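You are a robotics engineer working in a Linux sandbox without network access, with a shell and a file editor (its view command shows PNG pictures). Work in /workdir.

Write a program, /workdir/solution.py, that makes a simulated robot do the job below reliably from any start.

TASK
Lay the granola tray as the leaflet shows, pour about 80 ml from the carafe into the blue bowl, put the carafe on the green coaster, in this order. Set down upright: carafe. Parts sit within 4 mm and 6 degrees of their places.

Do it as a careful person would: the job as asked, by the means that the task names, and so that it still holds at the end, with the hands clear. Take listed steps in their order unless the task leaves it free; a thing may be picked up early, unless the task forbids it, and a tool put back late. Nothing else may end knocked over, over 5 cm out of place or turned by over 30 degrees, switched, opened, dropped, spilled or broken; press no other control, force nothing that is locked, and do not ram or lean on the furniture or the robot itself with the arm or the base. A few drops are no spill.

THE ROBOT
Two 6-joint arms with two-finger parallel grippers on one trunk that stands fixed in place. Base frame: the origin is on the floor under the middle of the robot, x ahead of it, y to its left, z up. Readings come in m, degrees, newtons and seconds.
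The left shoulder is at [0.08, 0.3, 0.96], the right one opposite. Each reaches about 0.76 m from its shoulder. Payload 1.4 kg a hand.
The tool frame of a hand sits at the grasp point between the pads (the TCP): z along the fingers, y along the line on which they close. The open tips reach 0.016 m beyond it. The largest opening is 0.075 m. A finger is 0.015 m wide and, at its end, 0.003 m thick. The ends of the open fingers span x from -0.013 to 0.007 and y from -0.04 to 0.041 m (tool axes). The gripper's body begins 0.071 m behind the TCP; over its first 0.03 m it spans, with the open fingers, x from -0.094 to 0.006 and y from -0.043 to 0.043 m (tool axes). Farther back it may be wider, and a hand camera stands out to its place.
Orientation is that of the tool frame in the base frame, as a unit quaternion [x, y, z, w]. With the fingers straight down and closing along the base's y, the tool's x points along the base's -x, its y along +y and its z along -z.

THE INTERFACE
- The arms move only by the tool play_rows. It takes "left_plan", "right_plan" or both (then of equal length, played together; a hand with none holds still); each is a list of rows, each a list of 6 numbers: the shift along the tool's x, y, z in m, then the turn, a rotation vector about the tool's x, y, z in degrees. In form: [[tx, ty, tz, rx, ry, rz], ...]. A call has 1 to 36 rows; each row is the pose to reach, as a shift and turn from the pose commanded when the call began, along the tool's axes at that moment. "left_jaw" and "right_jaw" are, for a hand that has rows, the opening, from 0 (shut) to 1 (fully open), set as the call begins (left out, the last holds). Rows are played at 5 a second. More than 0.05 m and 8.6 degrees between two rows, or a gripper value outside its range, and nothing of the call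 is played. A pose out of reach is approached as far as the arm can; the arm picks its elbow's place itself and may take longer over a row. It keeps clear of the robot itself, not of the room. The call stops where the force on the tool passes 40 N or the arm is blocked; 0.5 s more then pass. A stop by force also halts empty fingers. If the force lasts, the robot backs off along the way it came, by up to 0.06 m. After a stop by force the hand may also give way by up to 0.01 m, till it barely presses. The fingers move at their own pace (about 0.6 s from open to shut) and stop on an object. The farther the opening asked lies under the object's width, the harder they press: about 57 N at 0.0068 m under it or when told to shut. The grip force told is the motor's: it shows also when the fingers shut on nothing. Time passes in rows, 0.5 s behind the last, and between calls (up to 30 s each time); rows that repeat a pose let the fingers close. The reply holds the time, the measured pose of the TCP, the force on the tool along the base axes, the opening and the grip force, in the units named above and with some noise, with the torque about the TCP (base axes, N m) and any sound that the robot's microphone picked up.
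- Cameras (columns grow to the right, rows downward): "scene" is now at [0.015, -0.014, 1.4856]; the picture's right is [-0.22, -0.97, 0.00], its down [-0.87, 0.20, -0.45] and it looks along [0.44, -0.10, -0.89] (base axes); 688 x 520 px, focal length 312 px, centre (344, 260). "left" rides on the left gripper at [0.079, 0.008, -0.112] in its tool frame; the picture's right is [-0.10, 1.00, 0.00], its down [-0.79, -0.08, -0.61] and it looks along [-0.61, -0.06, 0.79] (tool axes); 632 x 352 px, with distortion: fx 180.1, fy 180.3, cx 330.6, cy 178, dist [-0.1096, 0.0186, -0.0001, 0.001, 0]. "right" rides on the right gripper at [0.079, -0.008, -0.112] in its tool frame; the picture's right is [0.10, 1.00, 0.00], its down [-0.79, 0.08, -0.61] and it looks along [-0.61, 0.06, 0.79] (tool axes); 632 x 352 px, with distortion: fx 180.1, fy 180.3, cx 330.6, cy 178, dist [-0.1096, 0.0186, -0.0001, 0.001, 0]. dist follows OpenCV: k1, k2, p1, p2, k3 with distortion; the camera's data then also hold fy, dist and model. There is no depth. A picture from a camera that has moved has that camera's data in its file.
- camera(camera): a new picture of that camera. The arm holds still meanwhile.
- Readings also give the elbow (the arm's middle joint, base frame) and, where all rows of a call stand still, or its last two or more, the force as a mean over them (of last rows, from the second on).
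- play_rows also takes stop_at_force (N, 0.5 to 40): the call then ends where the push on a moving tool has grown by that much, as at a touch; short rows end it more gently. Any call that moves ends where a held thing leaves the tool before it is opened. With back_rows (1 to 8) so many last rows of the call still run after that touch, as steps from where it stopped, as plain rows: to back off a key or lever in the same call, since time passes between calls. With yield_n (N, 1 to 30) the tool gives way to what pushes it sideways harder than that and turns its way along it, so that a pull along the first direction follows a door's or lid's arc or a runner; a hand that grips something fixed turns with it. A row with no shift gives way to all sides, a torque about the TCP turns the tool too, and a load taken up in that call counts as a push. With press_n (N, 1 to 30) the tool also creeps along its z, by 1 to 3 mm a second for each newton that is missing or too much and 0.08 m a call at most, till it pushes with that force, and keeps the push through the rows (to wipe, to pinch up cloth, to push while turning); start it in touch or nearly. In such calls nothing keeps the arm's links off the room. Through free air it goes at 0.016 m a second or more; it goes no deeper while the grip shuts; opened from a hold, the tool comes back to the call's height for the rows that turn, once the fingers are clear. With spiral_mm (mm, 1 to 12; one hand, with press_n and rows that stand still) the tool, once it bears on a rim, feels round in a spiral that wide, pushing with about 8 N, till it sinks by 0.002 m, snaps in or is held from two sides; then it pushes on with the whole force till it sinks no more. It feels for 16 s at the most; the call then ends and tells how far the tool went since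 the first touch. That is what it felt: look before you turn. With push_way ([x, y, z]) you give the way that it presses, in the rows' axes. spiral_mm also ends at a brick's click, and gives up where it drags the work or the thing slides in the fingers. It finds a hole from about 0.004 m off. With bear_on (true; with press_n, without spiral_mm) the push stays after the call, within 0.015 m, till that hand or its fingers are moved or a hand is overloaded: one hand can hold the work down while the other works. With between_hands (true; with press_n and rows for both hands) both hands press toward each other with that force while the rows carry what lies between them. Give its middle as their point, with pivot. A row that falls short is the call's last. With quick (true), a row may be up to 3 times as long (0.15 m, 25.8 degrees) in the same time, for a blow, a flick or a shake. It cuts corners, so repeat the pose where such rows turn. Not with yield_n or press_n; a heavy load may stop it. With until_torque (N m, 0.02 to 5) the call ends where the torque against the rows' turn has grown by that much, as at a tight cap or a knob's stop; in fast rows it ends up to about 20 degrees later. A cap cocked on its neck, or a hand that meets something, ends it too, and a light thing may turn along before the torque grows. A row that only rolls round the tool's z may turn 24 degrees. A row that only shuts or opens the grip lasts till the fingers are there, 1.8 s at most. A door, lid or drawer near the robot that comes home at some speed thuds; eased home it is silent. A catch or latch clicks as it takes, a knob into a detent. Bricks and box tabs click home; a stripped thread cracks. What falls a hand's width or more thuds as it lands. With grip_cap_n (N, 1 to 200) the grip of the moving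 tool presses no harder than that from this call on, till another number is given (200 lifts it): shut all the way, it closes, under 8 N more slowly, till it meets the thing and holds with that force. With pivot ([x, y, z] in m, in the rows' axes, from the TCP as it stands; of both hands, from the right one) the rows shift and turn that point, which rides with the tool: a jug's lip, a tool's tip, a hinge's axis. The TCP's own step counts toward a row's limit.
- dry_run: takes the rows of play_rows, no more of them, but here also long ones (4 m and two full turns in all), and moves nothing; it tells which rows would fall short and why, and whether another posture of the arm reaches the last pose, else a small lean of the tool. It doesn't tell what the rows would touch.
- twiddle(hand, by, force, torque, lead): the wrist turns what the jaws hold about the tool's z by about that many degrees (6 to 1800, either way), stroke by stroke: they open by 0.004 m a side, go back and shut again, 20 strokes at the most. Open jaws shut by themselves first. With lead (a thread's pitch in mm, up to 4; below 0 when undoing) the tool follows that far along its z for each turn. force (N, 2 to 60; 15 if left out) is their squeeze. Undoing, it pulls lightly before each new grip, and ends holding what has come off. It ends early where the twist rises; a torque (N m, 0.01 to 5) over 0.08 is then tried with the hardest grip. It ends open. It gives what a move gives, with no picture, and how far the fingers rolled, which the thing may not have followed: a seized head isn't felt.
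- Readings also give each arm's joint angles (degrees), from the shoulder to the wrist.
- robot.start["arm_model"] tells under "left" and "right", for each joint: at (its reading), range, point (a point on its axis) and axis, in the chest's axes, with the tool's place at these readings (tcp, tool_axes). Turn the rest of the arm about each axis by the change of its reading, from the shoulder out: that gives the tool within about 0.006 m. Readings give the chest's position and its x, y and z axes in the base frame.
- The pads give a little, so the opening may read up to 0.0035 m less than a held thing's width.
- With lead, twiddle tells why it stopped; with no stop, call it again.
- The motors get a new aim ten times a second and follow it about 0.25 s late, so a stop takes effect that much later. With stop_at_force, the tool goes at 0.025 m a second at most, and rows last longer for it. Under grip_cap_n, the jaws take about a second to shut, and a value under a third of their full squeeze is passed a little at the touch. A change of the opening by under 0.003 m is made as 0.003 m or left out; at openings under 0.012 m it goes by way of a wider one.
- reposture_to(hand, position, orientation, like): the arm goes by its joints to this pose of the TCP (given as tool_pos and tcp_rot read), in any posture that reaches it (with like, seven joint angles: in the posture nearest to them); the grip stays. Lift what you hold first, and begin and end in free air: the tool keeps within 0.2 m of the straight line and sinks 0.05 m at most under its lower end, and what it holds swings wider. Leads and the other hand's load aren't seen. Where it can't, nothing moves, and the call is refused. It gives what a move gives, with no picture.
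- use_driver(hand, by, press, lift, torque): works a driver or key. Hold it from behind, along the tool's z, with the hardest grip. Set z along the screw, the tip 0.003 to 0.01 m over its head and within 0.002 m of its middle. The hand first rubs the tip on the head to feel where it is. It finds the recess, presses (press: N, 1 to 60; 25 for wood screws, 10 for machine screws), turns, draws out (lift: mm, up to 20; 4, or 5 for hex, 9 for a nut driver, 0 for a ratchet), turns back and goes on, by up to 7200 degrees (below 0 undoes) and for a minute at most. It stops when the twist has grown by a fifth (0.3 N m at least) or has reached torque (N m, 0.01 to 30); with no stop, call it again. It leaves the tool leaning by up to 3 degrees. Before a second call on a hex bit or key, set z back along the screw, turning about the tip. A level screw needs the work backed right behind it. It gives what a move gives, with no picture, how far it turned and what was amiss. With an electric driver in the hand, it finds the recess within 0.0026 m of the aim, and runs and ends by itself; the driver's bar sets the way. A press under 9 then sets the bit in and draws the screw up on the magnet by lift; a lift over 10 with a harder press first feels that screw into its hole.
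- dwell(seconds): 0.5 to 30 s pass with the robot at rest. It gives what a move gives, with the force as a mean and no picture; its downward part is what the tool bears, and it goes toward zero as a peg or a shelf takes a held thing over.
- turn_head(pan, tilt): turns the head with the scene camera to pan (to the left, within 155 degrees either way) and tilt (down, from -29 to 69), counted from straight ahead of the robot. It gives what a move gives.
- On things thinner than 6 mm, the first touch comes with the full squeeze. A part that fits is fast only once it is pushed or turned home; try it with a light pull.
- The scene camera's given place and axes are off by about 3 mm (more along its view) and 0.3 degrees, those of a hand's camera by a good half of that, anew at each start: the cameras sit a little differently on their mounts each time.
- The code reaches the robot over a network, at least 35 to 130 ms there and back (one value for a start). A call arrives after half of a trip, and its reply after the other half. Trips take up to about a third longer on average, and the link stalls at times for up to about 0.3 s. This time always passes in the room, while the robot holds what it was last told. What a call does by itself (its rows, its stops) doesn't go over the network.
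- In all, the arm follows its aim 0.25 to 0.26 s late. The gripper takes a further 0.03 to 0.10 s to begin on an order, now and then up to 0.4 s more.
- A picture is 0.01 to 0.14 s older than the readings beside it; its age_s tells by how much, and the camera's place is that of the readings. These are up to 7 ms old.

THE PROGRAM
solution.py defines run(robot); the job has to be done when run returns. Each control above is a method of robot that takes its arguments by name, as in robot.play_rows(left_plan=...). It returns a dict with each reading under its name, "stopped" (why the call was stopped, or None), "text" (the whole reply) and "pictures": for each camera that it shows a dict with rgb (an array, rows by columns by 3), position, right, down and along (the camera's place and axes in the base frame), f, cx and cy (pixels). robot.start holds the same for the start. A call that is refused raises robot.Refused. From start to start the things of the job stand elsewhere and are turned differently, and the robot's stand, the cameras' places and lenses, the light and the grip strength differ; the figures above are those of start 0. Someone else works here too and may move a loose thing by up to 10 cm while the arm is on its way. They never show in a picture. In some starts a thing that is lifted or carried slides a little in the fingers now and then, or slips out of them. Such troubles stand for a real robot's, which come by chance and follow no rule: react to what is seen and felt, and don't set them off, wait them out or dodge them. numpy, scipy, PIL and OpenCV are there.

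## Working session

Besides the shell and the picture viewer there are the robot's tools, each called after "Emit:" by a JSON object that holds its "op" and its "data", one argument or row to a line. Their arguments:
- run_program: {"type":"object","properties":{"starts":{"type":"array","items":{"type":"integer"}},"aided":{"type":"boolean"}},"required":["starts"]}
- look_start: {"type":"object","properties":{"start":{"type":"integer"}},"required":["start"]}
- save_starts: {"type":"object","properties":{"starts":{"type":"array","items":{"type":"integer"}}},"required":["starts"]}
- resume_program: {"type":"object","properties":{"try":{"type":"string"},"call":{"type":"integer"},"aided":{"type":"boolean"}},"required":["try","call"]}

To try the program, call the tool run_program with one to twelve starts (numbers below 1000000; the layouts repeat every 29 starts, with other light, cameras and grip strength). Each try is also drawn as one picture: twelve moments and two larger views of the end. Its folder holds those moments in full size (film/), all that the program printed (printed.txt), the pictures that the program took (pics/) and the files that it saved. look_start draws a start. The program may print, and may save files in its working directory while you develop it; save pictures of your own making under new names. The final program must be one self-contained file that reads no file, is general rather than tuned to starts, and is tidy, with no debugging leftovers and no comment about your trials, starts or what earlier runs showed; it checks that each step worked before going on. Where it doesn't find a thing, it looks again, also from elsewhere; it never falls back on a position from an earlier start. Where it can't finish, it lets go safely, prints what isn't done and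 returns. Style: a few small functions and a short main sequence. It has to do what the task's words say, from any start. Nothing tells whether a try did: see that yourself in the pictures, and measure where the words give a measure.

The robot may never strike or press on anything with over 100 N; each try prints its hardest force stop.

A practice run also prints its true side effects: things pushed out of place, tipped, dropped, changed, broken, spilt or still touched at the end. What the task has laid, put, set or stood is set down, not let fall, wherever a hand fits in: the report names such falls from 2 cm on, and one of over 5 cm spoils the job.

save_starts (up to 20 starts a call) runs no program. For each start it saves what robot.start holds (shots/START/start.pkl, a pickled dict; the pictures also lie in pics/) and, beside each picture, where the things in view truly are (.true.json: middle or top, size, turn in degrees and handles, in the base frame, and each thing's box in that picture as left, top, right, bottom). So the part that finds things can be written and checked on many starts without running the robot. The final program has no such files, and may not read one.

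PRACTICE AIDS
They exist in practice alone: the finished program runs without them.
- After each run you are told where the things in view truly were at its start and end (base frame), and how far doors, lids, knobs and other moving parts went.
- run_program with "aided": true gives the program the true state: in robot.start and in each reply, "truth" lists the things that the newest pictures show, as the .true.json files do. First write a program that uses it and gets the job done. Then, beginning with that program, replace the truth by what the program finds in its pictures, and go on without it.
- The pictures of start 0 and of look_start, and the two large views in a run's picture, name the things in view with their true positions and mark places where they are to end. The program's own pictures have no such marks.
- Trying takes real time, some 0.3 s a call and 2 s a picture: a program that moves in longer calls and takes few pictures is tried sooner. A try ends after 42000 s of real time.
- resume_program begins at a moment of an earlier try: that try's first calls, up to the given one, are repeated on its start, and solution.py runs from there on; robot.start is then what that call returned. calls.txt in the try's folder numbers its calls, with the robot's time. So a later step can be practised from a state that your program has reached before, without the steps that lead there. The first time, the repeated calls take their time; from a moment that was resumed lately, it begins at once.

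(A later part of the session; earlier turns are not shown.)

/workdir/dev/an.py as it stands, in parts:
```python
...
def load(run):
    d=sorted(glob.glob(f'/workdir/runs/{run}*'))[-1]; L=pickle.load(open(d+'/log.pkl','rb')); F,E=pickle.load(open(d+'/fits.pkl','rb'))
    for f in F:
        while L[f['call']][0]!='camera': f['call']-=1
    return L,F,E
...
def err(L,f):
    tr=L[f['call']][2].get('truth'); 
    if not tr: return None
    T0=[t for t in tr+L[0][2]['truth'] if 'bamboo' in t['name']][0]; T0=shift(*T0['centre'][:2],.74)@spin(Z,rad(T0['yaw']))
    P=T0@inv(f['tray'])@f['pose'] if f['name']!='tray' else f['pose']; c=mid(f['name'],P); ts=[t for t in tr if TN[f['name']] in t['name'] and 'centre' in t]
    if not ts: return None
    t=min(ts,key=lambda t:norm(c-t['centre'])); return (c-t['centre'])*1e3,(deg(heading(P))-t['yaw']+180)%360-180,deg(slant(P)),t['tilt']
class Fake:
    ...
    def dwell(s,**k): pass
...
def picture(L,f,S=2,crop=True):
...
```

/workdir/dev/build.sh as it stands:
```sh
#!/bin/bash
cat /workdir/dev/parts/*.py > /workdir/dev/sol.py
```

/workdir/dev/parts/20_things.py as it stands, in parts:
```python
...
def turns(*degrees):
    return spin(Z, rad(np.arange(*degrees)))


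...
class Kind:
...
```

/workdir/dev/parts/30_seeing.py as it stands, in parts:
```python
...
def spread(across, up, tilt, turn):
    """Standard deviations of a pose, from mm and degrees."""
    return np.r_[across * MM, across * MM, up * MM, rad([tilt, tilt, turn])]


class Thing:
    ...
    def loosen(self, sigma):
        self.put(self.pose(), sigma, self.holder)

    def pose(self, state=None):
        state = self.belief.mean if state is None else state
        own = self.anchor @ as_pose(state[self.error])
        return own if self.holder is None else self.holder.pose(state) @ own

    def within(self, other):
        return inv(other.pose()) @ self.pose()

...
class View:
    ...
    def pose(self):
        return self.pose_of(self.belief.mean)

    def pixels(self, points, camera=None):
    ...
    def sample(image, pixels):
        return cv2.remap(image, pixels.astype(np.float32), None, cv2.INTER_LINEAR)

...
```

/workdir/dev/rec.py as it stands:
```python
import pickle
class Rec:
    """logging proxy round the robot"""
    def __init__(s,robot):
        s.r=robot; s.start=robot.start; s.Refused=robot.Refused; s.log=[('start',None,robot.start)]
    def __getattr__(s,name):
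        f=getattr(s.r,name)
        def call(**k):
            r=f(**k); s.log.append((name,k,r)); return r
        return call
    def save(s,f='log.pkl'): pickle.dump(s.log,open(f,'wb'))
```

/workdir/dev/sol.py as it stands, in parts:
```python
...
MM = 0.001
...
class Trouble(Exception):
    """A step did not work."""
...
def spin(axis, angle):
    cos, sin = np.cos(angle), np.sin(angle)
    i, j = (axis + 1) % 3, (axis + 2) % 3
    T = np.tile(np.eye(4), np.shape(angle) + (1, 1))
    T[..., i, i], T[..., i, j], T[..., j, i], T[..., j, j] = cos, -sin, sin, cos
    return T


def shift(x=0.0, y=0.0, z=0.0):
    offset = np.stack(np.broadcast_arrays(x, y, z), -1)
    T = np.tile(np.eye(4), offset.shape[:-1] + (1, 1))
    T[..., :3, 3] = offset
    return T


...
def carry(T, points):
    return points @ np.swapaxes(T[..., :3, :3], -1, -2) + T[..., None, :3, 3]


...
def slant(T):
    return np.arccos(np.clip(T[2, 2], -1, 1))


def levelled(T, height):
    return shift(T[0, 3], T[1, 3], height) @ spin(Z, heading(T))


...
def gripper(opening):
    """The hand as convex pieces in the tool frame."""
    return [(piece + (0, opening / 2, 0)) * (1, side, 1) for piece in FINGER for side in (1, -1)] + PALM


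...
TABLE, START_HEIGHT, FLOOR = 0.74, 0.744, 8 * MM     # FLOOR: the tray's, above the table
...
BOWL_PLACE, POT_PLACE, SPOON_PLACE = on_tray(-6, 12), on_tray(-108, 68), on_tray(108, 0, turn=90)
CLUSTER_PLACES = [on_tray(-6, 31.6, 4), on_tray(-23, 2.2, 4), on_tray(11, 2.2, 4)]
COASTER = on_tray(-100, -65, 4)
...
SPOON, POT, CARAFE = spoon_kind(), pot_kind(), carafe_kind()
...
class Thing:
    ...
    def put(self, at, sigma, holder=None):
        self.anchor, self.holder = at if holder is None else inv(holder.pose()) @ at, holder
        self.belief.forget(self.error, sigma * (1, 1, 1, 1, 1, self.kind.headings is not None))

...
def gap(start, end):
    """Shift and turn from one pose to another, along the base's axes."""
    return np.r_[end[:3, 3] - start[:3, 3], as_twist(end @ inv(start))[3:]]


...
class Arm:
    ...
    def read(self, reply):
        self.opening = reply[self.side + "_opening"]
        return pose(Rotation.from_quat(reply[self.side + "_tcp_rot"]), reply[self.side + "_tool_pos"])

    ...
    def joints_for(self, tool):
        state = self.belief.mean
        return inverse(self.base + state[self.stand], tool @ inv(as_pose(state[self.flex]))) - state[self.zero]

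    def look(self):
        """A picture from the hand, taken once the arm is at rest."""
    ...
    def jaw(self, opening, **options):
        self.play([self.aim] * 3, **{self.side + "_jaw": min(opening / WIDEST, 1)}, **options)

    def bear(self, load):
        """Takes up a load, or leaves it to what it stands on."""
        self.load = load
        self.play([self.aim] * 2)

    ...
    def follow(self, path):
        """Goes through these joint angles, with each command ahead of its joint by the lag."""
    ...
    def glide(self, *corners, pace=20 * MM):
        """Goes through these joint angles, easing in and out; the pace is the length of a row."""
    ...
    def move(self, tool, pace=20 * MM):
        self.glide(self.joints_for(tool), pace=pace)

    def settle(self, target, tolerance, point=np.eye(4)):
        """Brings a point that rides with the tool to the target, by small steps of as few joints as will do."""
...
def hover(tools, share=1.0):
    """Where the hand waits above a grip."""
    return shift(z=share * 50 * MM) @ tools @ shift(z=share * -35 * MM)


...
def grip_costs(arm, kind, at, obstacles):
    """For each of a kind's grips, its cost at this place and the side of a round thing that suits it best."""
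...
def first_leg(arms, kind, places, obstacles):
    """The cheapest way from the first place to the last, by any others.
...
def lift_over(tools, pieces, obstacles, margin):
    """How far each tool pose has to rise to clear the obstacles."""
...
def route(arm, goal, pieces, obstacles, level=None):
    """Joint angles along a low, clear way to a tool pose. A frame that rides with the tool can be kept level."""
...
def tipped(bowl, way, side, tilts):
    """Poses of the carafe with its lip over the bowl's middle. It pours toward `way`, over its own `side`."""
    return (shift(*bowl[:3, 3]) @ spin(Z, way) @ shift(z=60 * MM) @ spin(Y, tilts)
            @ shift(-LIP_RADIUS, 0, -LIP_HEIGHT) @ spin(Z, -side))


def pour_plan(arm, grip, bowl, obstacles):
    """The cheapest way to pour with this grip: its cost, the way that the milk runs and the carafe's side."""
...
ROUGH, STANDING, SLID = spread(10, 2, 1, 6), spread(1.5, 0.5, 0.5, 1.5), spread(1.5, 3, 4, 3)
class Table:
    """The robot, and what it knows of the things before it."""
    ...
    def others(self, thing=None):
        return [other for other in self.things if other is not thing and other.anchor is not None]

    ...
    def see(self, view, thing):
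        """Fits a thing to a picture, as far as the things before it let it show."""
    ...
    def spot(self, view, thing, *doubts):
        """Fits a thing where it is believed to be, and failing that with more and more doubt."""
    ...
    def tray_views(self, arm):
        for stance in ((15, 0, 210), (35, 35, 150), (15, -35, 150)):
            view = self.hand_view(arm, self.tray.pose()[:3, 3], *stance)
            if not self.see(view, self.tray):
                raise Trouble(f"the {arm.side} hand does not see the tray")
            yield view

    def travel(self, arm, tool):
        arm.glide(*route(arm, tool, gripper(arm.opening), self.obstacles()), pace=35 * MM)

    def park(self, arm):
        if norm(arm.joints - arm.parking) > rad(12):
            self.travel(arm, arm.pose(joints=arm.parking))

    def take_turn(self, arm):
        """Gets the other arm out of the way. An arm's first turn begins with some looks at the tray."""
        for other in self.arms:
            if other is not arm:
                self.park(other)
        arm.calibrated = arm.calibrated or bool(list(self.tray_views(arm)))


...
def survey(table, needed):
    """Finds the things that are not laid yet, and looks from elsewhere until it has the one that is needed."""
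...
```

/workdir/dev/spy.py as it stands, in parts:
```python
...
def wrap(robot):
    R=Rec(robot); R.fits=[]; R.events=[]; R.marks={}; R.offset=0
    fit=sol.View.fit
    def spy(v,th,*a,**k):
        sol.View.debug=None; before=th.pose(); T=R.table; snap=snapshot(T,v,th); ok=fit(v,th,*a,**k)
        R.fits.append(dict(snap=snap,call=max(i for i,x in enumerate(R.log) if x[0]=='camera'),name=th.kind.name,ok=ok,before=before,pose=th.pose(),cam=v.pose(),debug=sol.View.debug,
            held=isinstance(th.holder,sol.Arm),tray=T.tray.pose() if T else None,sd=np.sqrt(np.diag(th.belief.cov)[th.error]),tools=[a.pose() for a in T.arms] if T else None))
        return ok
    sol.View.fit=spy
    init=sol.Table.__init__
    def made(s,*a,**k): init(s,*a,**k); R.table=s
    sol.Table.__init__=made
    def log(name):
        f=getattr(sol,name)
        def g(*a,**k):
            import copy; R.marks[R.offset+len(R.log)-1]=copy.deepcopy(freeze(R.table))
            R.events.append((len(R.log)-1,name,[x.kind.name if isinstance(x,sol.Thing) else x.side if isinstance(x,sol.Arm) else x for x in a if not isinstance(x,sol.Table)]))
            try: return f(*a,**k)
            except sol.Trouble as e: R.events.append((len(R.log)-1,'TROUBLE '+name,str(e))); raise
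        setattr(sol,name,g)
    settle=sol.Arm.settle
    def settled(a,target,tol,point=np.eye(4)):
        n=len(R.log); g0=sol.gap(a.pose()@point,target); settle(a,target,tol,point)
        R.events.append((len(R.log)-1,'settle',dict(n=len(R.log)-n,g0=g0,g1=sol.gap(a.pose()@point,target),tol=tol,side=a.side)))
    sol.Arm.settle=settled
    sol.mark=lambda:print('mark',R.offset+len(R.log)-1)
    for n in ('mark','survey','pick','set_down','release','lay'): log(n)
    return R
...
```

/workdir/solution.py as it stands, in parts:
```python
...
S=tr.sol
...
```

```bash
cd /workdir/dev; cat > ed.py <<'E'
def sub(f,a,b):
    f='/workdir/dev/parts/'+f if '/' not in f else f
    import glob; f=glob.glob(f+'*')[0] if not f.endswith('.py') else f
    s=open(f).read(); assert s.count(a)==1,(f,a,s.count(a)); open(f,'w').write(s.replace(a,b))
E
python - <<'E'
from ed import sub
sub('20','marks, 0.55, turns(0, 360, 3))','marks, 0.62, turns(0, 360, 3))')
sub('20','1.2 * MM)], marks, 0.45,','1.2 * MM)], marks, 0.74,')
sub('20','Kind("pot", body, outlines, marks, 0.55, ','Kind("pot", body, outlines, marks, 0.62, ')
sub('60','{"cluster": table.bowl, "carafe": table.pot}.get(kind.name)','{"cluster": table.bowl, "pot": table.spoon, "carafe": table.pot}.get(kind.name)')
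sub('30','self.anchor = self.holder = None','self.anchor = self.holder = self.origin = None')
sub('40','''        reply = self.robot.play_rows(**{self.side + "_plan": np.array(rows).tolist()}, **options)
''','''        try:
            reply = self.robot.play_rows(**{self.side + "_plan": np.array(rows).tolist()}, **options)
        except self.robot.Refused as refusal:
            raise Trouble(f"a move was refused: {refusal}") from refusal
''')
sub('40','''        for _ in range(10):
            here = self.pose() @ point
            miss = gap(here, target) / tolerance
''','''        misses = [np.inf] * 3
        for _ in range(10):
            here = self.pose() @ point
            miss = gap(here, target) / tolerance
            misses.append(norm(miss))
''')
sub('40','''if norm(miss) < 1 or left.min() > 0.8 * norm(miss)**2:''','''if norm(miss) < 1 or norm(miss) > 0.9 * misses[-4] or left.min() > 0.8 * norm(miss)**2:''')
sub('10','import itertools\n','import itertools\nfrom contextlib import suppress\n')
E
cat > parts/70_handle.py <<'E'
# ---------------------------------------------------------------- handling

def hand_with(arm, thing):
    return gripper(arm.opening) + [carry(thing.within(arm), thing.kind.solid)]


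def holds(arm, thing):
    return arm.opening > 1.5 * MM and abs(arm.opening - thing.kind.width) < 7 * MM


def check_hold(table, arm, thing):
    """Looks how the thing lies in the fingers, and gives the picture."""
    view = arm.look()
    thing.loosen(SLID)
    if not table.spot(view, thing, 3 * SLID):
        raise Trouble(f"the {thing.kind.name} is no longer seen in the fingers")
    return view


def pick(table, arm, thing, grip):
    kind = thing.kind
    table.take_turn(arm)
    arm.jaw(kind.opening + 10 * MM)
    table.travel(arm, hover(thing.pose() @ grip))
    for share in (0.5, 0, None):
        view = arm.look()
        table.see(view, table.tray)
        if not table.spot(view, thing, *[ROUGH] * (share == 0.5)):
            raise Trouble(f"the {kind.name} is not where it was")
        if share == 0:
            arm.jaw(kind.opening)
        if share is not None:
            arm.move(hover(thing.pose() @ grip, share))
        arm.settle(hover(thing.pose() @ grip, share or 0), spread(1.5, 2, 2.5, 2.5))
    thing.origin = thing.pose()
    arm.jaw(0, grip_cap_n=kind.squeeze)
    if not holds(arm, thing):
        raise Trouble(f"the fingers missed the {kind.name}")
    thing.loosen(spread(2, 0.5, 3, 4))
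    table.see(arm.look(), thing)
    thing.put(thing.pose(), SLID, arm)
    arm.bear(kind.weight * thing.within(arm) @ np.r_[kind.solid.mean(0), 1])
    arm.move(shift(z=25 * MM) @ arm.pose(), pace=12 * MM)
    check_hold(table, arm, thing)


def bring(table, arm, thing, at):
    held, pieces = thing.within(arm), hand_with(arm, thing)
    tool = at @ inv(held)
    tool[Z, 3] += lift_over(tool[None], pieces, table.obstacles(thing), 8 * MM)[0]
    arm.glide(*route(arm, tool, pieces, table.obstacles(thing), held), pace=18 * MM)


def release(arm, thing, support):
    thing.put(levelled(thing.pose(), thing.pose()[Z, 3]), spread(2, 1.5, 0.5, 3), support)
    arm.bear(np.zeros(4))
    arm.jaw(thing.kind.opening)
    arm.move(hover(arm.pose(), 0.5), pace=12 * MM)
    arm.move(hover(arm.pose(), 0.5))


def set_down(table, arm, thing, place):
    """Sets the held thing on a place in the tray's frame, and looks where it has come to stand."""
    target = lambda height: shift(z=height) @ table.tray.pose() @ place
    bring(table, arm, thing, target(30 * MM))
    if not table.see(check_hold(table, arm, thing), table.tray):
        raise Trouble("the tray is not where it was")
    for height in (26 * MM, 9 * MM, -0.5 * MM):
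        arm.move(target(height) @ inv(thing.within(arm)), pace=10 * MM)
        view = arm.look()
        table.see(view, table.tray)
        table.see(view, thing)
        arm.settle(target(height), spread(1, 2.5, 2, 1.2 if thing.kind is SPOON else 6), thing.within(arm))
    release(arm, thing, table.tray)
    view = arm.look()
    table.see(view, table.tray)
    if not table.see(view, thing):
        raise Trouble(f"the {thing.kind.name} is not where it was set down")


def shift_to(table, thing, place):
    """One leg of a thing's way to its place."""
    kind, goal = thing.kind, table.tray.pose() @ place
    cost, arm, grip, target = first_leg(table.arms, kind, [thing.pose(), goal], table.obstacles(thing))
    if cost > 6:
        rests = [table.tray.pose() @ rest for rest in kind.rests]
        cost, arm, grip, target = first_leg(table.arms, kind, [thing.pose(), *rests, goal], table.obstacles(thing))
    if cost == np.inf:
        raise Trouble(f"the {kind.name} is out of reach")
    place = inv(table.tray.pose()) @ target
    pick(table, arm, thing, grip)
    set_down(table, arm, thing, place)


def let_go(table, thing):
    """After a trouble: puts back what a hand still holds, and lifts the open hands."""
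    for arm in table.arms:
        if thing.holder is arm:
            if holds(arm, thing):
                bring(table, arm, thing, shift(z=20 * MM) @ thing.origin)
                with suppress(Trouble):
                    arm.move(thing.origin @ inv(thing.within(arm)), pace=8 * MM)
            thing.put(levelled((thing.pose() + thing.origin) / 2, START_HEIGHT), ROUGH)
            arm.bear(np.zeros(4))
        if arm.opening < thing.kind.opening - 3 * MM:
            arm.jaw(thing.kind.opening)
        if arm.pose()[Z, 3] < TABLE + 0.12:
            arm.move(hover(arm.pose()), pace=12 * MM)
    if thing in table.others():
        thing.put(thing.pose(), ROUGH)


def persist(table, thing, step, done):
    """Repeats a step with a thing until it is done, each time after a look at the table."""
    for _ in range(9):
        if done():
            return
        try:
            if thing.holder in table.arms:
                let_go(table, thing)
            survey(table, thing)
            step()
        except Trouble as trouble:
            print(f"{trouble}; looking again")
            with suppress(Trouble):
                let_go(table, thing)
    raise Trouble(f"it did not work with the {thing.kind.name}")


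def lay(table, thing, place, tolerance):
    """Gets a thing to its place, within a tolerance in mm and, unless it is round, about as many degrees."""
    def done():
        if thing.holder is not table.tray:
            return False
        way = gap(place, thing.within(table.tray))
        return norm(way[:2]) < tolerance * MM and (thing.kind.headings is None or abs(deg(way[5])) < 1.2 * tolerance)

    persist(table, thing, lambda: shift_to(table, thing, place), done)


def look_over(table):
    """Looks at all that is laid. What is not seen in its place counts as not laid."""
    laid = [thing for thing in table.things if thing.holder is table.tray]
    for thing in laid:
        thing.loosen(STANDING)
    arm = max(table.arms, key=lambda arm: norm(arm.joints - arm.parking))
    seen = set()
    with suppress(Trouble):
        for view in table.tray_views(arm):
            seen |= {thing for thing in laid if table.see(view, thing)}
    for thing in set(laid) - seen:
        thing.put(thing.pose(), ROUGH)


E
cat > parts/80_pour.py <<'E'
# ---------------------------------------------------------------- pouring

PORTION, NEAR_ENOUGH, ML_PER_METRE = 80, 8, 1780
# The level of the milk that stays in the carafe, against the tilt that it has had.
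LEVELS, TILTS = MM * np.array([10, 14.5, 21.5, 31, 42.5, 54, 64, 71, 79]), rad([94, 90, 86, 82, 78, 74, 70, 66, 60])
HEIGHTS = MM * np.arange(10, 96, 0.5)


def milk_line(view, carafe):
    """For each height in the carafe, how much of an edge runs level round its near side."""
    at = carafe.pose()
    eye, up = (inv(at) @ view.pose())[:3, 3], at[Z, :3]
    arc = np.arctan2(eye[Y], eye[X]) + rad(np.linspace(-55, 55, 30))
    x, y = 24.5 * MM * np.cos(arc), 24.5 * MM * np.sin(arc)
    surfaces = np.stack(np.broadcast_arrays(x, y, HEIGHTS[:, None] - (up[X] * x + up[Y] * y) / up[Z]), -1)
    below, above = (view.sample(view.tone, view.pixels(carry(at @ shift(z=z), surfaces))) for z in (-MM, MM))
    return np.tanh(norm(uniform_filter1d(above - below, 5, axis=1) * (1, 2, 2), axis=2) / 0.15).mean(1)


def milk_level(lines):
    """The lowest clear edge that these pictures agree on, for the milk below it is plain."""
    line = gaussian_filter1d(np.mean(lines, 0), 1)
    scores = line - np.r_[np.zeros(8), np.maximum.accumulate(line)[:-8]]
    return HEIGHTS[scores.argmax()]


def tip(table, arm, plan, tilt, speed):
    """Tilts the carafe about its lip, as low over the bowl as it can go; the speed is in degrees a second."""
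    carafe, start = table.carafe, slant(table.carafe.pose())
    tilts = np.linspace(start, tilt, int(5 * abs(deg(tilt - start)) / speed) + 2)
    tools = tipped(table.bowl.pose(), *plan, tilts) @ inv(carafe.within(arm))
    lift = lift_over(tools, hand_with(arm, carafe), table.obstacles(carafe), 8 * MM)
    arm.follow(arm.joints_for(shift(z=lift) @ tools))


def look_while_tipped(table, arm, plan, tilt):
    tip(table, arm, plan, rad(tilt), 22)
    view = check_hold(table, arm, table.carafe)
    table.see(view, table.tray)
    return view


def gauge(table, arm, plan, tilts):
    """Reads the level of the milk, from some tilts short of pouring."""
    return milk_level([milk_line(look_while_tipped(table, arm, plan, tilt), table.carafe) for tilt in tilts])


def pour(table, arm):
    carafe, extra = table.carafe, 0
    _, *plan = pour_plan(arm, inv(carafe.within(arm)), table.bowl.pose(), table.obstacles(carafe))
    bring(table, arm, carafe, tipped(table.bowl.pose(), *plan, 0))
    level = gauge(table, arm, plan, (3, 22))
    table.first_level = table.first_level or level
    goal = table.first_level - PORTION / ML_PER_METRE
    for _ in range(3):
        table.poured = (table.first_level - level) * ML_PER_METRE
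        if table.poured > PORTION - NEAR_ENOUGH:
            return
        tilt = min(np.interp(goal + MM, LEVELS, TILTS) + extra, rad(96))
        look_while_tipped(table, arm, plan, 45)
        tip(table, arm, plan, tilt, 8)
        table.robot.dwell(seconds=3)
        arm.look()
        level = gauge(table, arm, plan, (22, 3))
        extra = tilt - np.interp(level, LEVELS, TILTS)
        print("levels", table.first_level, level, deg(tilt))
    table.poured = (table.first_level - level) * ML_PER_METRE


def serve(table):
    """Takes the carafe with a grip that suits the bowl and the coaster too, pours, and sets it down."""
    carafe, obstacles, options = table.carafe, table.obstacles(table.carafe), []
    for arm in table.arms:
        takes, sides = grip_costs(arm, CARAFE, carafe.pose(), obstacles)
        leaves, ends = grip_costs(arm, CARAFE, table.tray.pose() @ COASTER, obstacles)
        pours = [pour_plan(arm, grip, table.bowl.pose(), obstacles)[0] for grip in CARAFE.grips]
        options += zip(takes + pours + leaves, itertools.repeat(arm), CARAFE.grips, sides, ends)
    cost, arm, grip, side, end = min(options, key=lambda option: option[0])
    print("serve", cost, arm.side)
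    if cost > 12 and carafe.holder is None:
        return shift_to(table, carafe, CARAFE.rests[0])
    carafe.put(carafe.pose() @ side, ROUGH)
    pick(table, arm, carafe, grip)
    pour(table, arm)
    set_down(table, arm, carafe, COASTER @ end)


E
cat > parts/90_main.py <<'E'
# ---------------------------------------------------------------- the job

def lay_tray(table):
    survey(table, table.bowl)
    far_first = sorted(CLUSTER_PLACES, key=lambda place: -norm((table.tray.pose() @ place)[:2, 3] - (0.06, 0.1)))
    parts = [(table.bowl, BOWL_PLACE), *zip(table.clusters, far_first), (table.spoon, SPOON_PLACE), (table.pot, POT_PLACE)]
    for thing, place in parts:
        lay(table, thing, place, 2.5)
    look_over(table)
    for thing, place in parts:
        lay(table, thing, place, 3.2)


def pour_milk(table):
    persist(table, table.carafe, lambda: serve(table), lambda: table.poured > PORTION - NEAR_ENOUGH)
    print(f"{table.poured:.0f} ml poured")


def leave_carafe(table):
    lay(table, table.carafe, COASTER, 4)


def run(robot):
    table = Table(robot)
    steps = [("lay the tray", lay_tray), ("pour the milk", pour_milk), ("put the carafe on the coaster", leave_carafe)]
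    try:
        while steps:
            steps[0][1](table)
            steps.pop(0)
    except Trouble as trouble:
        print(f"Not done: {', '.join(name for name, _ in steps)} ({trouble})")
    for arm in table.arms:
        with suppress(Trouble):
            table.park(arm)
E
./build.sh; sed -i "s/for n in ('mark','survey','pick','set_down','release','lay'): log(n)/for n in ('mark','survey','pick','set_down','release','lay','pour','serve','look_over','let_go'): log(n)/" spy.py
cp head.txt ../solution.py; cat >> ../solution.py <<'E'
def main(robot): S.run(robot)
E
cp ../solution.py full.txt; python -c "import sol"; python ev3.py 014; cat ../solution.py
```

```text
start15 tra 0.88/0.44 leaf 0.68 bow 0.74/0.26 spo 0.97/0.33 pot 0.96/0.40 car 0.90/0.57 clu 0.92/0.54 clu 0.91/0.54 clu 0.89/0.55 e [ 6 10  7  6 10  8  9  8] 6.5s
import sys; sys.path.insert(0,'/workdir/dev')
import importlib.util
spec=importlib.util.spec_from_file_location('mytrace','/workdir/dev/spy.py'); tr=importlib.util.module_from_spec(spec); spec.loader.exec_module(tr)
from sol import *
S=tr.sol
def run(robot): tr.go(robot,main)
def main(robot): S.run(robot)
```

Emit:
{"op": "run_program", "data": {
  "starts": [0,1,3],
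  "aided": true
}}

```text
start 0: the program ran to its end; ended at 1487 s after 895 calls; force stops 0; side effects: none; picture: runs/021_start0/film.png
truly, at the start (base frame, m): blue bowl middle [0.607, 0.191, 0.768], turned -94.0 degrees; breakfast spoon middle [0.5, -0.549, 0.754], turned -19.0 degrees; syrup pot middle [0.472, -0.417, 0.766], turned -109.0 degrees; large granola cluster middle [0.48, 0.314, 0.755], turned -94.0 degrees; large granola cluster middle [0.456, 0.246, 0.755], turned -44.0 degrees; large granola cluster middle [0.471, 0.175, 0.755], turned 6.0 degrees; bamboo granola tray middle [0.506, -0.115, 0.75], turned -104.0 degrees; carafe middle [0.614, -0.451, 0.8], turned -109.0 degrees; green coaster top [0.467, -0.002, 0.752], turned 76.0 degrees; breakfast parts tray middle [0.55, 0.24, 0.745], turned -94.0 degrees; breakfast fittings tray middle [0.525, -0.478, 0.745], turned -109.0 degrees
truly, at the end (base frame, m): blue bowl middle [0.518, -0.117, 0.772], turned -117.0 degrees; breakfast spoon middle [0.478, -0.224, 0.758], turned -14.0 degrees; syrup pot middle [0.594, -0.029, 0.77], turned -107.0 degrees; bamboo granola tray middle [0.504, -0.118, 0.75], turned -103.0 degrees; carafe middle [0.468, -0.005, 0.808], turned -107.0 degrees; green coaster top [0.464, -0.005, 0.752], turned 77.0 degrees
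the right arm was stopped: stopped in row 4 (right hand): the held thing left the tool; the commanded pose is now the measured one; looking again
serve 0.3889030012333515 right
levels 0.01 0.01 94.0
levels 0.01 0.01 94.0
levels 0.01 0.01 94.0
serve 0.40146780949163097 right
levels 0.01 0.01 94.0
levels 0.01 0.01 94.0
levels 0.01 0.012 94.0
serve 0.39351627592690464 right
levels 0.01 0.0135 94.0
levels 0.01 0.0135 96.00000000000001
levels 0.01 0.01 96.00000000000001
serve 0.3943274919778086 right
levels 0.01 0.0135 94.0
levels 0.01 0.01 96.00000000000001
levels 0.01 0.0135 96.00000000000001
serve 0.3951590055172839 right
levels 0.01 0.0135 94.0
levels 0.01 0.01 96.00000000000001
levels 0.01 0.01 96.00000000000001
serve 0.3971014682659772 right
the carafe is not where it was; looking again
not found: carafe; looking again
not found: carafe; looking again
not found: carafe; looking again
Not done: pour the milk, put the carafe on the coaster (it did not work with the carafe)

start 1: the program ran to its end; ended at 394 s after 251 calls; force stops 1, the hardest at 63 N; side effects: none; picture: runs/021_start1/film.png
truly, at the start (base frame, m): blue bowl middle [0.458, 0.287, 0.768], turned -79.0 degrees; breakfast spoon middle [0.332, -0.368, 0.754], turned -171.0 degrees; syrup pot middle [0.419, -0.47, 0.766], turned 99.0 degrees; large granola cluster middle [0.304, 0.375, 0.755], turned -79.0 degrees; large granola cluster middle [0.298, 0.302, 0.755], turned -29.0 degrees; large granola cluster middle [0.331, 0.238, 0.755], turned 21.0 degrees; bamboo granola tray middle [0.346, -0.048, 0.75], turned -91.0 degrees; carafe middle [0.278, -0.508, 0.8], turned 99.0 degrees; green coaster top [0.282, 0.053, 0.752], turned 89.0 degrees; breakfast parts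 tray middle [0.391, 0.32, 0.745], turned -79.0 degrees; breakfast fittings tray middle [0.344, -0.442, 0.745], turned 99.0 degrees; breakfast leaflet middle [0.684, -0.045, 0.873], turned -92.0 degrees
truly, at the end (base frame, m): blue bowl middle [0.356, -0.042, 0.772], turned -108.0 degrees; breakfast spoon middle [0.203, -0.248, 0.743], turned -163.0 degrees; syrup pot middle [0.419, -0.471, 0.766], turned 99.0 degrees; large granola cluster middle [0.377, -0.04, 0.763], turned -8.0 degrees; large granola cluster middle [0.347, -0.058, 0.763], turned -70.0 degrees; large granola cluster middle [0.348, -0.024, 0.763], turned 80.0 degrees; bamboo granola tray middle [0.346, -0.048, 0.75], turned -91.0 degrees; carafe middle [0.28, -0.458, 0.8], turned 38.0 degrees; green coaster top [0.282, 0.053, 0.752], turned 89.0 degrees; breakfast fittings tray middle [0.344, -0.443, 0.745], turned 99.0 degrees; breakfast parts tray middle [0.394, 0.32, 0.745], turned -79.0 degrees
the spoon is no longer seen in the fingers; looking again
the right arm was stopped: stopped in row 3 (right hand): the arm was blocked (arm near the robot's body); the commanded pose is now the measured one; looking again
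the right arm was stopped: stopped in row 3 (right hand): the force on the tool passed its limit at 63 N (the readings are from after the stop); the commanded pose is now the measured one; looking again
the spoon is not where it was; looking again
the spoon is not where it was; looking again
the spoon is not where it was; looking again
the spoon is not where it was; looking again
the spoon is not where it was; looking again
the spoon is not where it was; looking again
Not done: lay the tray, pour the milk, put the carafe on the coaster (it did not work with the spoon)

start 3: the program ran to its end; ended at 717 s after 403 calls; force stops 0; side effects: none; picture: runs/021_start3/film.png
truly, at the start (base frame, m): blue bowl middle [0.545, 0.39, 0.768], turned -88.0 degrees; breakfast spoon middle [0.573, -0.227, 0.754], turned 177.0 degrees; syrup pot middle [0.638, -0.345, 0.766], turned 87.0 degrees; large granola cluster middle [0.407, 0.499, 0.755], turned -88.0 degrees; large granola cluster middle [0.389, 0.429, 0.755], turned -38.0 degrees; large granola cluster middle [0.412, 0.36, 0.755], turned 12.0 degrees; bamboo granola tray middle [0.517, 0.118, 0.75], turned -97.0 degrees; carafe middle [0.492, -0.353, 0.8], turned 87.0 degrees; green coaster top [0.465, 0.225, 0.752], turned 83.0 degrees; breakfast parts tray middle [0.484, 0.433, 0.745], turned -88.0 degrees; breakfast fittings tray middle [0.57, -0.302, 0.745], turned 87.0 degrees; breakfast leaflet middle [0.779, 0.095, 0.873], turned -92.0 degrees
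truly, at the end (base frame, m): blue bowl middle [0.528, 0.123, 0.772], turned -101.0 degrees; breakfast spoon middle [0.576, -0.216, 0.754], turned -168.0 degrees; syrup pot middle [0.64, -0.342, 0.766], turned 87.0 degrees; large granola cluster middle [0.52, 0.139, 0.763], turned 155.0 degrees; large granola cluster middle [0.516, 0.106, 0.763], turned 34.0 degrees; large granola cluster middle [0.547, 0.119, 0.763], turned 52.0 degrees; bamboo granola tray middle [0.517, 0.118, 0.75], turned -97.0 degrees; carafe middle [0.494, -0.349, 0.8], turned 87.0 degrees; green coaster top [0.465, 0.225, 0.752], turned 83.0 degrees
the cluster is not where it was set down; looking again
the cluster is not where it was; looking again
the fingers missed the spoon; looking again
the fingers missed the spoon; looking again
the fingers missed the spoon; looking again
the fingers missed the spoon; looking again
the fingers missed the spoon; looking again
the fingers missed the spoon; looking again
the fingers missed the spoon; looking again
the fingers missed the spoon; looking again
the fingers missed the spoon; looking again
Not done: lay the tray, pour the milk, put the carafe on the coaster (it did not work with the spoon)
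```

```bash
cd /workdir/dev; python an.py 021_start3 spoon,cluster 0 260 | cut -c1-700 | tail -22; python - <<'E'
from an import *
L,F,E=load('021_start3')
for i,(n,k,r) in enumerate(L):
    if n=='play_rows' and k.get('right_jaw')==0: print(i,r['right_opening'],r['right_grip_force'],end=' | ')
    if n=='play_rows' and k.get('left_jaw')==0: print(i,'L',r['left_opening'],r['left_grip_force'],end=' | ')
E
```

```text
== set_down ['left', 'cluster'] | 70 clus* 26/27  [-1.9 -2.   2.2] | 72 clus* 26/27  [-1.3  0.9 -0.1] | 75 clus* 13/15  [-1.1  1.  -0.9] | 78 clus* - FAIL [-0.2  1.  -1.2] 
== release ['left', 'cluster', 'tray'] | 84 clus 28/28  [-0.1  0.3  0.9] 
== survey ['cluster'] | 87 spoo 46/48  [2.2 5.1 1. ] y0.5 | 87 clus 23/24  [-0.1  0.7  0.6] | 87 clus 23/24  [-0.5  0.7  0.6] 
== pick ['left', 'cluster'] | 90 clus 25/26  [-0.4  0.4  0.7] | 95 clus 30/31  [-0.5  0.4  0.7] | 102 clus 32/36  [-0.5  0.5  0.7] | 106 clus 22/25  [-2.1  1.5  0.7] | 109 clus* 23/25  [-0.6  1.4  0.6] t1/1 
== set_down ['left', 'cluster'] | 112 clus* 22/25  [ 1.9 -1.7  0.6] t0/5 | 114 clus* 22/25  [ 1.6 -0.4 -1.8] t0/5 | 117 clus* 8/13 FAIL [ 2.   0.1 -1.7] t0/4 | 120 clus* - FAIL [ 1.5 -0.2 -2.1] t1/3 
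== release ['left', 'cluster', 'tray'] | 129 clus 2/20 FAIL [ 7.5 -1.5 -0.3] 
== TROUBLE set_down the cluster is not where it was set down 
== let_go ['cluster'] 
== survey ['cluster'] | 133 spoo 45/48  [2.2 5.1 1. ] y0.5 | 133 clus 23/24  [-0.5  0.7  0.6] | 156 clus 14/24  [  54.  -156.9   -7. ] 
== pick ['left', 'cluster'] | 160 clus 12/29  [  54.6 -155.3   -8.3] | 163 clus 9/33 FAIL [  54.4 -155.4   -8.2] 
== TROUBLE pick the cluster is not where it was 
== let_go ['cluster'] 
== survey ['cluster'] | 167 spoo 45/48  [2.3 4.6 0.9] y0.4 | 167 clus 23/24  [-0.7  1.   0.7] | 173 clus 12/13  [ 1.6 -0.1 -1.5] 
== pick ['left', 'cluster'] | 176 clus 21/23  [ 1.2 -0.2 -1.2] | 181 clus 20/20  [ 1.3 -0.3 -1.1] | 185 clus 15/16  [ 0.2 -0.3 -0.9] | 187 clus 10/13  [ 0.6 -0.9 -0.9] | 190 clus* 11/20  [ 1.1 -0.8 -0.1] t1/1 
== set_down ['left', 'cluster'] | 192 clus* 22/25  [ 2.1  1.8 -0.3] t0/2 | 194 clus* 22/24  [2.3 0.6 0.1] t0/2 | 198 clus* 18/24  [ 1.8  0.  -0.2] t0/2 | 200 clus* 6/12 FAIL [ 1.5  0.2 -0.4] t0/2 
== release ['left', 'cluster', 'tray'] | 205 clus 25/26  [0.5 0.1 0.5] 
== survey ['cluster'] | 208 spoo 45/48  [1.9 4.4 1. ] y0.3 | 208 clus 23/24  [-1.   1.3  0.7] 
== pick ['left', 'cluster'] | 211 clus 24/26  [-1.5  0.8  1. ] | 214 clus 25/30  [-1.6  0.9  0.9] | 220 clus 30/36  [-1.4  1.2  0.4] | 222 clus 21/25  [-2.2  2.4  0.3] | 225 clus* 19/26  [-1.3  1.4  0. ] 
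== set_down ['left', 'cluster'] | 227 clus* 24/25  [-0.9 -1.9 -0.2] | 229 clus* 19/26  [ 1.4 -0.8  0.7] | 234 clus* 5/13 FAIL [ 0.9  1.2 -0.3] | 238 clus* 3/13 FAIL [ 1.1 -0.8 -0.6] t0/2 
== release ['left', 'cluster', 'tray'] | 245 clus 19/23  [1.1 0.2 1.1] 
== survey ['spoon'] | 248 spoo 45/48  [2.  4.3 1. ] y0.3 
== pick ['right', 'spoon'] | 251 spoo 91/95  [ 3.1  3.2 -0.3] y0.8 | 255 spoo 96/100  [ 3.   3.2 -0.1] y0.6 | 260 spoo 98/107  [ 2.7  3.3 -0.1] y0.6
24 L 0.0059 44.3 | 64 L 0.027 4.7 | 105 L 0.027 4.8 | 186 L 0.0276 3.1 | 221 L 0.0273 3.9 | 261 0.0074 34.6 | 279 0.0074 24.1 | 295 0.0068 28.8 | 313 0.0071 32.7 | 330 0.0068 31.7 | 345 0.0065 42.6 | 363 0.0068 41.3 | 382 0.0071 29.7 | 400 0.0077 38.5 | 
```

```bash
cd /workdir/dev; python an.py 021_start1 spoon 0 260 | cut -c1-600 | tail -32 | head -20
```

```text
== survey ['spoon'] 
== TROUBLE survey the right arm was stopped: stopped in row 3 (right hand): the force on the tool passed its limit at 63 N (the readings are from after the stop); the commanded pose is now the measured one 
== let_go ['spoon'] 
== survey ['spoon'] | 211 spoo 41/69  [-3.7  2.4 12.1] y-1.8 t0/6 
== pick ['right', 'spoon'] | 214 spoo 13/99 FAIL [-3.7  2.4 12.1] y-1.8 t0/6 | 214 spoo 24/100 FAIL [-3.7  2.4 12.1] y-1.8 t0/6 
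== TROUBLE pick the spoon is not where it was 
== let_go ['spoon'] 
== survey ['spoon'] | 218 spoo 41/69  [-3.4  2.5 12.1] y-1.7 t0/6 
== pick ['right', 'spoon'] | 221 spoo 2/110 FAIL [-3.4  2.5 12.1] y-1.7 t0/6 | 221 spoo 36/107  [-0.5 -5.1 12.3] y3.7 t0/6 | 226 spoo 7/132 FAIL [-0.5 -5.1 12.3] y3.7 t0/6 
== TROUBLE pick the spoon is not where it was 
== let_go ['spoon'] 
== TROUBLE let_go the right arm cannot reach 
== survey ['spoon'] | 229 spoo 40/69  [-5.3  2.1 12.1] y-2.0 t0/6 
== pick ['right', 'spoon'] | 232 spoo 13/139 FAIL [-5.3  2.1 12.1] y-2.0 t0/6 | 232 spoo 14/142 FAIL [-5.3  2.1 12.1] y-2.0 t0/6 
== TROUBLE pick the spoon is not where it was 
== let_go ['spoon'] 
== TROUBLE let_go the right arm cannot reach 
== survey ['spoon'] | 235 spoo 38/69  [-6.1  1.5 12.1] y-1.6 t0/6 
== pick ['right', 'spoon'] | 238 spoo 16/136 FAIL [-6.1  1.5 12.1] y-1.6 t0/6 | 238 spoo 30/145 FAIL [-6.1  1.5 12.1] y-1.6 t0/6 
== TROUBLE pick the spoon is not where it was 
```

```bash
cd /workdir/dev; cat > gr.py <<'E'
from an import *
for run in sys.argv[1:]:
  for d in sorted(glob.glob(f'/workdir/runs/{run}*')):
    L,F,E=load(d.split('/')[-1]); print(d.split('/')[-1])
    for i,(n,k,r) in enumerate(L):
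      for s in ('left','right'):
        if n=='play_rows' and k.get(s+'_jaw')==0:
            f=[f for f in F if f['call']<i and f['name']!='tray'][-1]; G=inv(f['pose'])@f['tools'][s=='right']
            if f['name']=='spoon': print('  ',i,s,f['name'],r[s+'_opening'],r[s+'_grip_force'],'tcp',G[:3,3]*1e3,'z',(G[:3,2]*100).round(),'y',(G[:3,1]*100).round(),'x',(G[:3,0]*100).round(),'err',err(L,f)[0])
E
python gr.py 013 014 021; python an.py 021_start1 spoon 150 210 | cut -c1-600;  python an.py 021_start3 show 251 255 260 278; cp a.png b.png
```

```text
013_start18
   279 right spoon 0.02 21.0 tcp [18.8  0.4 17.5] z [-17.   1. -98.] y [   1. -100.   -1.] x [ 98.   1. -17.] err [ -6.1 -16.1   1.9]
   337 right spoon 0.0198 21.6 tcp [19.3  0.2 18.5] z [-18.   1. -98.] y [  -0. -100.   -1.] x [ 98.  -0. -18.] err [ -4.  -13.2   1.8]
014_start15
   218 right spoon 0.018 21.2 tcp [-26.4  -0.6  17.8] z [ 18.   0. -98.] y [ -1. 100.   0.] x [-98.  -1. -18.] err [ 3.2 -3.7  2.5]
021_start0
   255 right spoon 0.0179 22.8 tcp [-26.5  -0.3  21.2] z [ 35.   1. -94.] y [ -0. 100.   0.] x [-94.  -0. -35.] err [ 4.  -1.6  2.8]
   289 right spoon 0.0179 22.0 tcp [-23.5  -2.2  21.7] z [ -0.  17. -99.] y [ 0. 99. 17.] x [-100.    0.    0.] err [1.3 1.8 1.4]
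   312 right spoon 0.0183 21.3 tcp [-24.1  -3.   21.2] z [ -0.  17. -98.] y [ 1. 98. 17.] x [-100.    1.    0.] err [0.1 1.5 3.8]
021_start1
   193 right spoon 0.0194 23.0 tcp [27.8 -4.  21.3] z [  1.  17. -99.] y [  0. -99. -17.] x [100.  -0.   1.] err [-1.7 -2.1  1.5]
021_start3
   261 right spoon 0.0074 34.6 tcp [28.3 -1.9 20.1] z [-51.  15. -85.] y [ -0. -99. -17.] x [ 86.   8. -50.] err [ 2.7  3.3 -0.1]
   279 right spoon 0.0074 24.1 tcp [28.9 -1.9 19.3] z [-50.  15. -85.] y [  0. -98. -17.] x [ 86.   9. -50.] err [2.2 3.5 0.2]
   295 right spoon 0.0068 28.8 tcp [28.1 -1.5 19.8] z [-51.  15. -85.] y [  0. -98. -18.] x [ 86.   9. -50.] err [2.  3.  0.3]
   313 right spoon 0.0071 32.7 tcp [27.9 -1.9 19.8] z [-50.  14. -85.] y [  1. -99. -17.] x [ 86.   9. -50.] err [2.3 3.4 0.2]
   330 right spoon 0.0068 31.7 tcp [28.5 -1.1 20.1] z [-50.  15. -85.] y [  0. -98. -17.] x [ 86.   9. -49.] err [2.3 3.5 0.2]
   345 right spoon 0.0065 42.6 tcp [29.3 -1.9 19.9] z [-50.  15. -85.] y [  1. -98. -18.] x [ 86.   9. -49.] err [2.4 3.1 0.2]
   363 right spoon 0.0068 41.3 tcp [27.9 -1.4 19.9] z [-51.  15. -85.] y [  1. -98. -18.] x [ 86.  10. -50.] err [1.9 3.1 0.1]
   382 right spoon 0.0071 29.7 tcp [29.  -1.  20.1] z [-50.  15. -85.] y [  0. -99. -17.] x [ 87.   9. -49.] err [2.  3.1 0.2]
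   400 right spoon 0.0077 38.5 tcp [27.6 -1.  19.9] z [-51.  15. -85.] y [ -0. -98. -17.] x [ 86.   9. -50.] err [1.6 3.1 0.2]
== set_down ['right', 'cluster'] 
== release ['right', 'cluster', 'tray'] 
== survey ['spoon'] | 176 spoo 52/60  [-0.2 -2.2  1. ] y0.2 
== pick ['right', 'spoon'] | 179 spoo 101/106  [-1.5 -2.1  1.5] y-0.5 | 183 spoo 113/118  [-1.7 -2.2  1.4] y-0.5 | 189 spoo 115/121  [-1.7 -2.1  1.5] y-0.5 | 194 spoo 97/107  [-1.9 -3.1  0.5] y-0.5 t1/4 | 197 spoo* 99/107  [-2.2 -2.7  2. ] y-0.3 t1/4 
== set_down ['right', 'spoon'] | 199 spoo* 26/107 FAIL [-2.3  0.   1.8] y-0.2 t0/4 | 199 spoo* 25/105 FAIL [-2.3  0.   1.8] y-0.2 t0/4 
== TROUBLE set_down the spoon is no longer seen in the fingers 
== let_go ['spoon'] 
== survey ['spoon'] 
== TROUBLE survey the right arm was stopped: stopped in row 3 (right hand): the arm was blocked (arm near the robot's body); the commanded pose is now the measured one 
== let_go ['spoon'] 
== survey ['spoon'] 
== TROUBLE survey the right arm was stopped: stopped in row 3 (right hand): the force on the tool passed its limit at 63 N (the readings are from after the stop); the commanded pose is now the measured one 
== let_go ['spoon'] 
== survey ['spoon']
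```

View /workdir/dev/b.png

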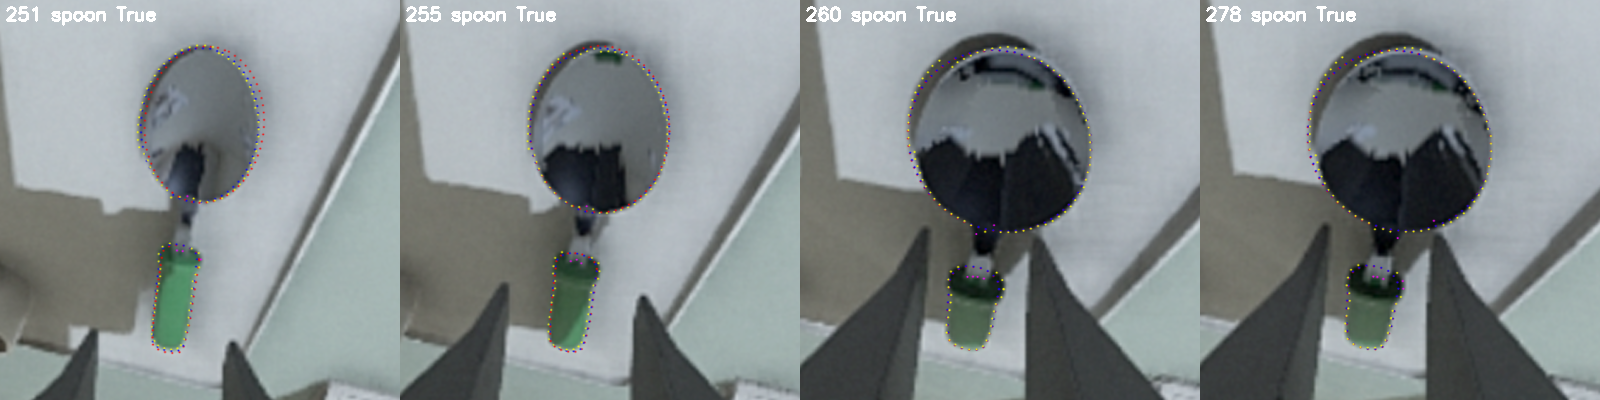

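```bash
cd /workdir/dev; python - <<'E'
from ed import sub
sub('10','spin(Z, rad(turn)) @ shift(*np.multiply(spot, MM)) @ spin(X','shift(*np.multiply(spot, MM)) @ spin(Z, rad(turn)) @ spin(X')
E
./build.sh; python an.py 021_start1 full 197 199; python - <<'E'
from an import *
L,F,E=load('021_start1')
for i in range(190,212):
    n,k,r=L[i]
    if n=='play_rows':
        s='right' if 'right_plan' in k else 'left'
        print(i,s,len(k[s+'_plan']),np.array(r[s+'_tool_pos'])*1e3,np.array(r[s+'_joint angles']),r[s+'_opening'],np.array(r[s+'_ft_force']),(r['stopped'] or '')[:60],[ (np.array(t['centre'])*1e3,t['tilt']) for t in r['truth'] if 'spoon' in t['name']][:1] if i in(198,200,201,202) else '')
E
```

```text
190 right 3 [ 303.7 -369.6  761.9] [ -7.7  24.4   0.  131.9  21.3  97.7 -19.1] 0.0323 [-0.3  1.3  4.7]  
191 right 3 [ 303.7 -369.7  761.9] [ -7.7  24.4   0.  131.9  21.3  97.6 -19.1] 0.0323 [-0.3  2.5  4.2]  
192 right 3 [ 303.6 -369.8  761.9] [ -7.8  24.4   0.  131.9  21.3  97.6 -19.1] 0.0323 [-0.2  2.3  4. ]  
193 right 3 [ 308.2 -369.9  760.9] [ -8.   24.4   0.  131.9  20.2  97.  -19. ] 0.0194 [0.9 1.4 0.6]  
195 right 2 [ 308.3 -369.9  760.9] [ -8.   24.4   0.  131.9  20.2  97.  -19. ] 0.0194 [0.  1.7 1.5]  
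196 right 7 [ 306.1 -368.5  786.1] [ -7.8  19.5   0.  130.9  26.3  97.  -18.9] 0.0194 [-0.6  0.4 -2.7]  
198 right 34 [ 201.4 -264.4  794.6] [ 25.7  -3.7   0.  155.8  24.3  96.6 -13.5] 0.0194 [ 1.2  0.  -0.1]  [(array([ 224., -254.,  788.]), 4)]
200 right 22 [ 200.9 -264.6  794.6] [ 25.8  -3.7   0.  155.8  24.4  96.7 -13. ] 0.0194 [ 2.5  0.  -2.4]  [(array([ 223., -255.,  788.]), 4)]
201 right 31 [ 200.7 -264.6  794.5] [ 25.8  -3.7   0.  155.9  24.4  96.8 -13. ] 0.0194 [ 2.7 -0.4 -1.2]  [(array([ 223., -255.,  788.]), 4)]
202 right 2 [ 200.6 -264.7  794.5] [ 25.8  -3.7   0.  155.9  24.4  96.8 -13. ] 0.0194 [ 2.6 -0.3 -0.7]  [(array([ 223., -255.,  788.]), 4)]
203 right 3 [ 199.8 -265.1  794.9] [ 25.9  -3.7   0.  155.9  24.5  96.8 -12.8] 0.0333 [ 2.5 -0.2 -0.6]  
204 right 16 [ 199.8 -265.1  794.9] [ 25.9  -3.7   0.  155.9  24.5  96.8 -12.8] 0.0333 [ 1.5 -0.5 -1.2]  
205 right 27 [ 202.  -264.3  787.8] [ 25.8  -2.6   0.  157.1  21.1  96.8 -12.9] 0.0333 [-1.  -0.1  0.6] stopped in row 3 (right hand): the arm was blocked (arm near 
206 right 13 [ 203.1 -261.9  807.2] [ 26.2  -6.2   0.  153.9  28.7  96.8 -12.3] 0.0333 [ 0.6 -0.6 -1.8]  
207 right 26 [ 203.3 -263.3  770.3] [ 25.6   6.4   0.  155.2  17.4  96.7 -12.4] 0.0333 [1.  1.4 3.8] stopped in row 3 (right hand): the force on the tool passed  
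208 right 13 [ 206.1 -259.   818.8] [ 26.4  -5.1   0.  149.8  34.1  96.7 -11.5] 0.0333 [ 0.7 -1.  -1.9]  
209 right 25 [ 212.5 -303.9  815.3] [  8.6  -9.1   0.  153.4  30.2  95.7 -13.1] 0.0333 [-0.4  1.1 -1.4]  
```

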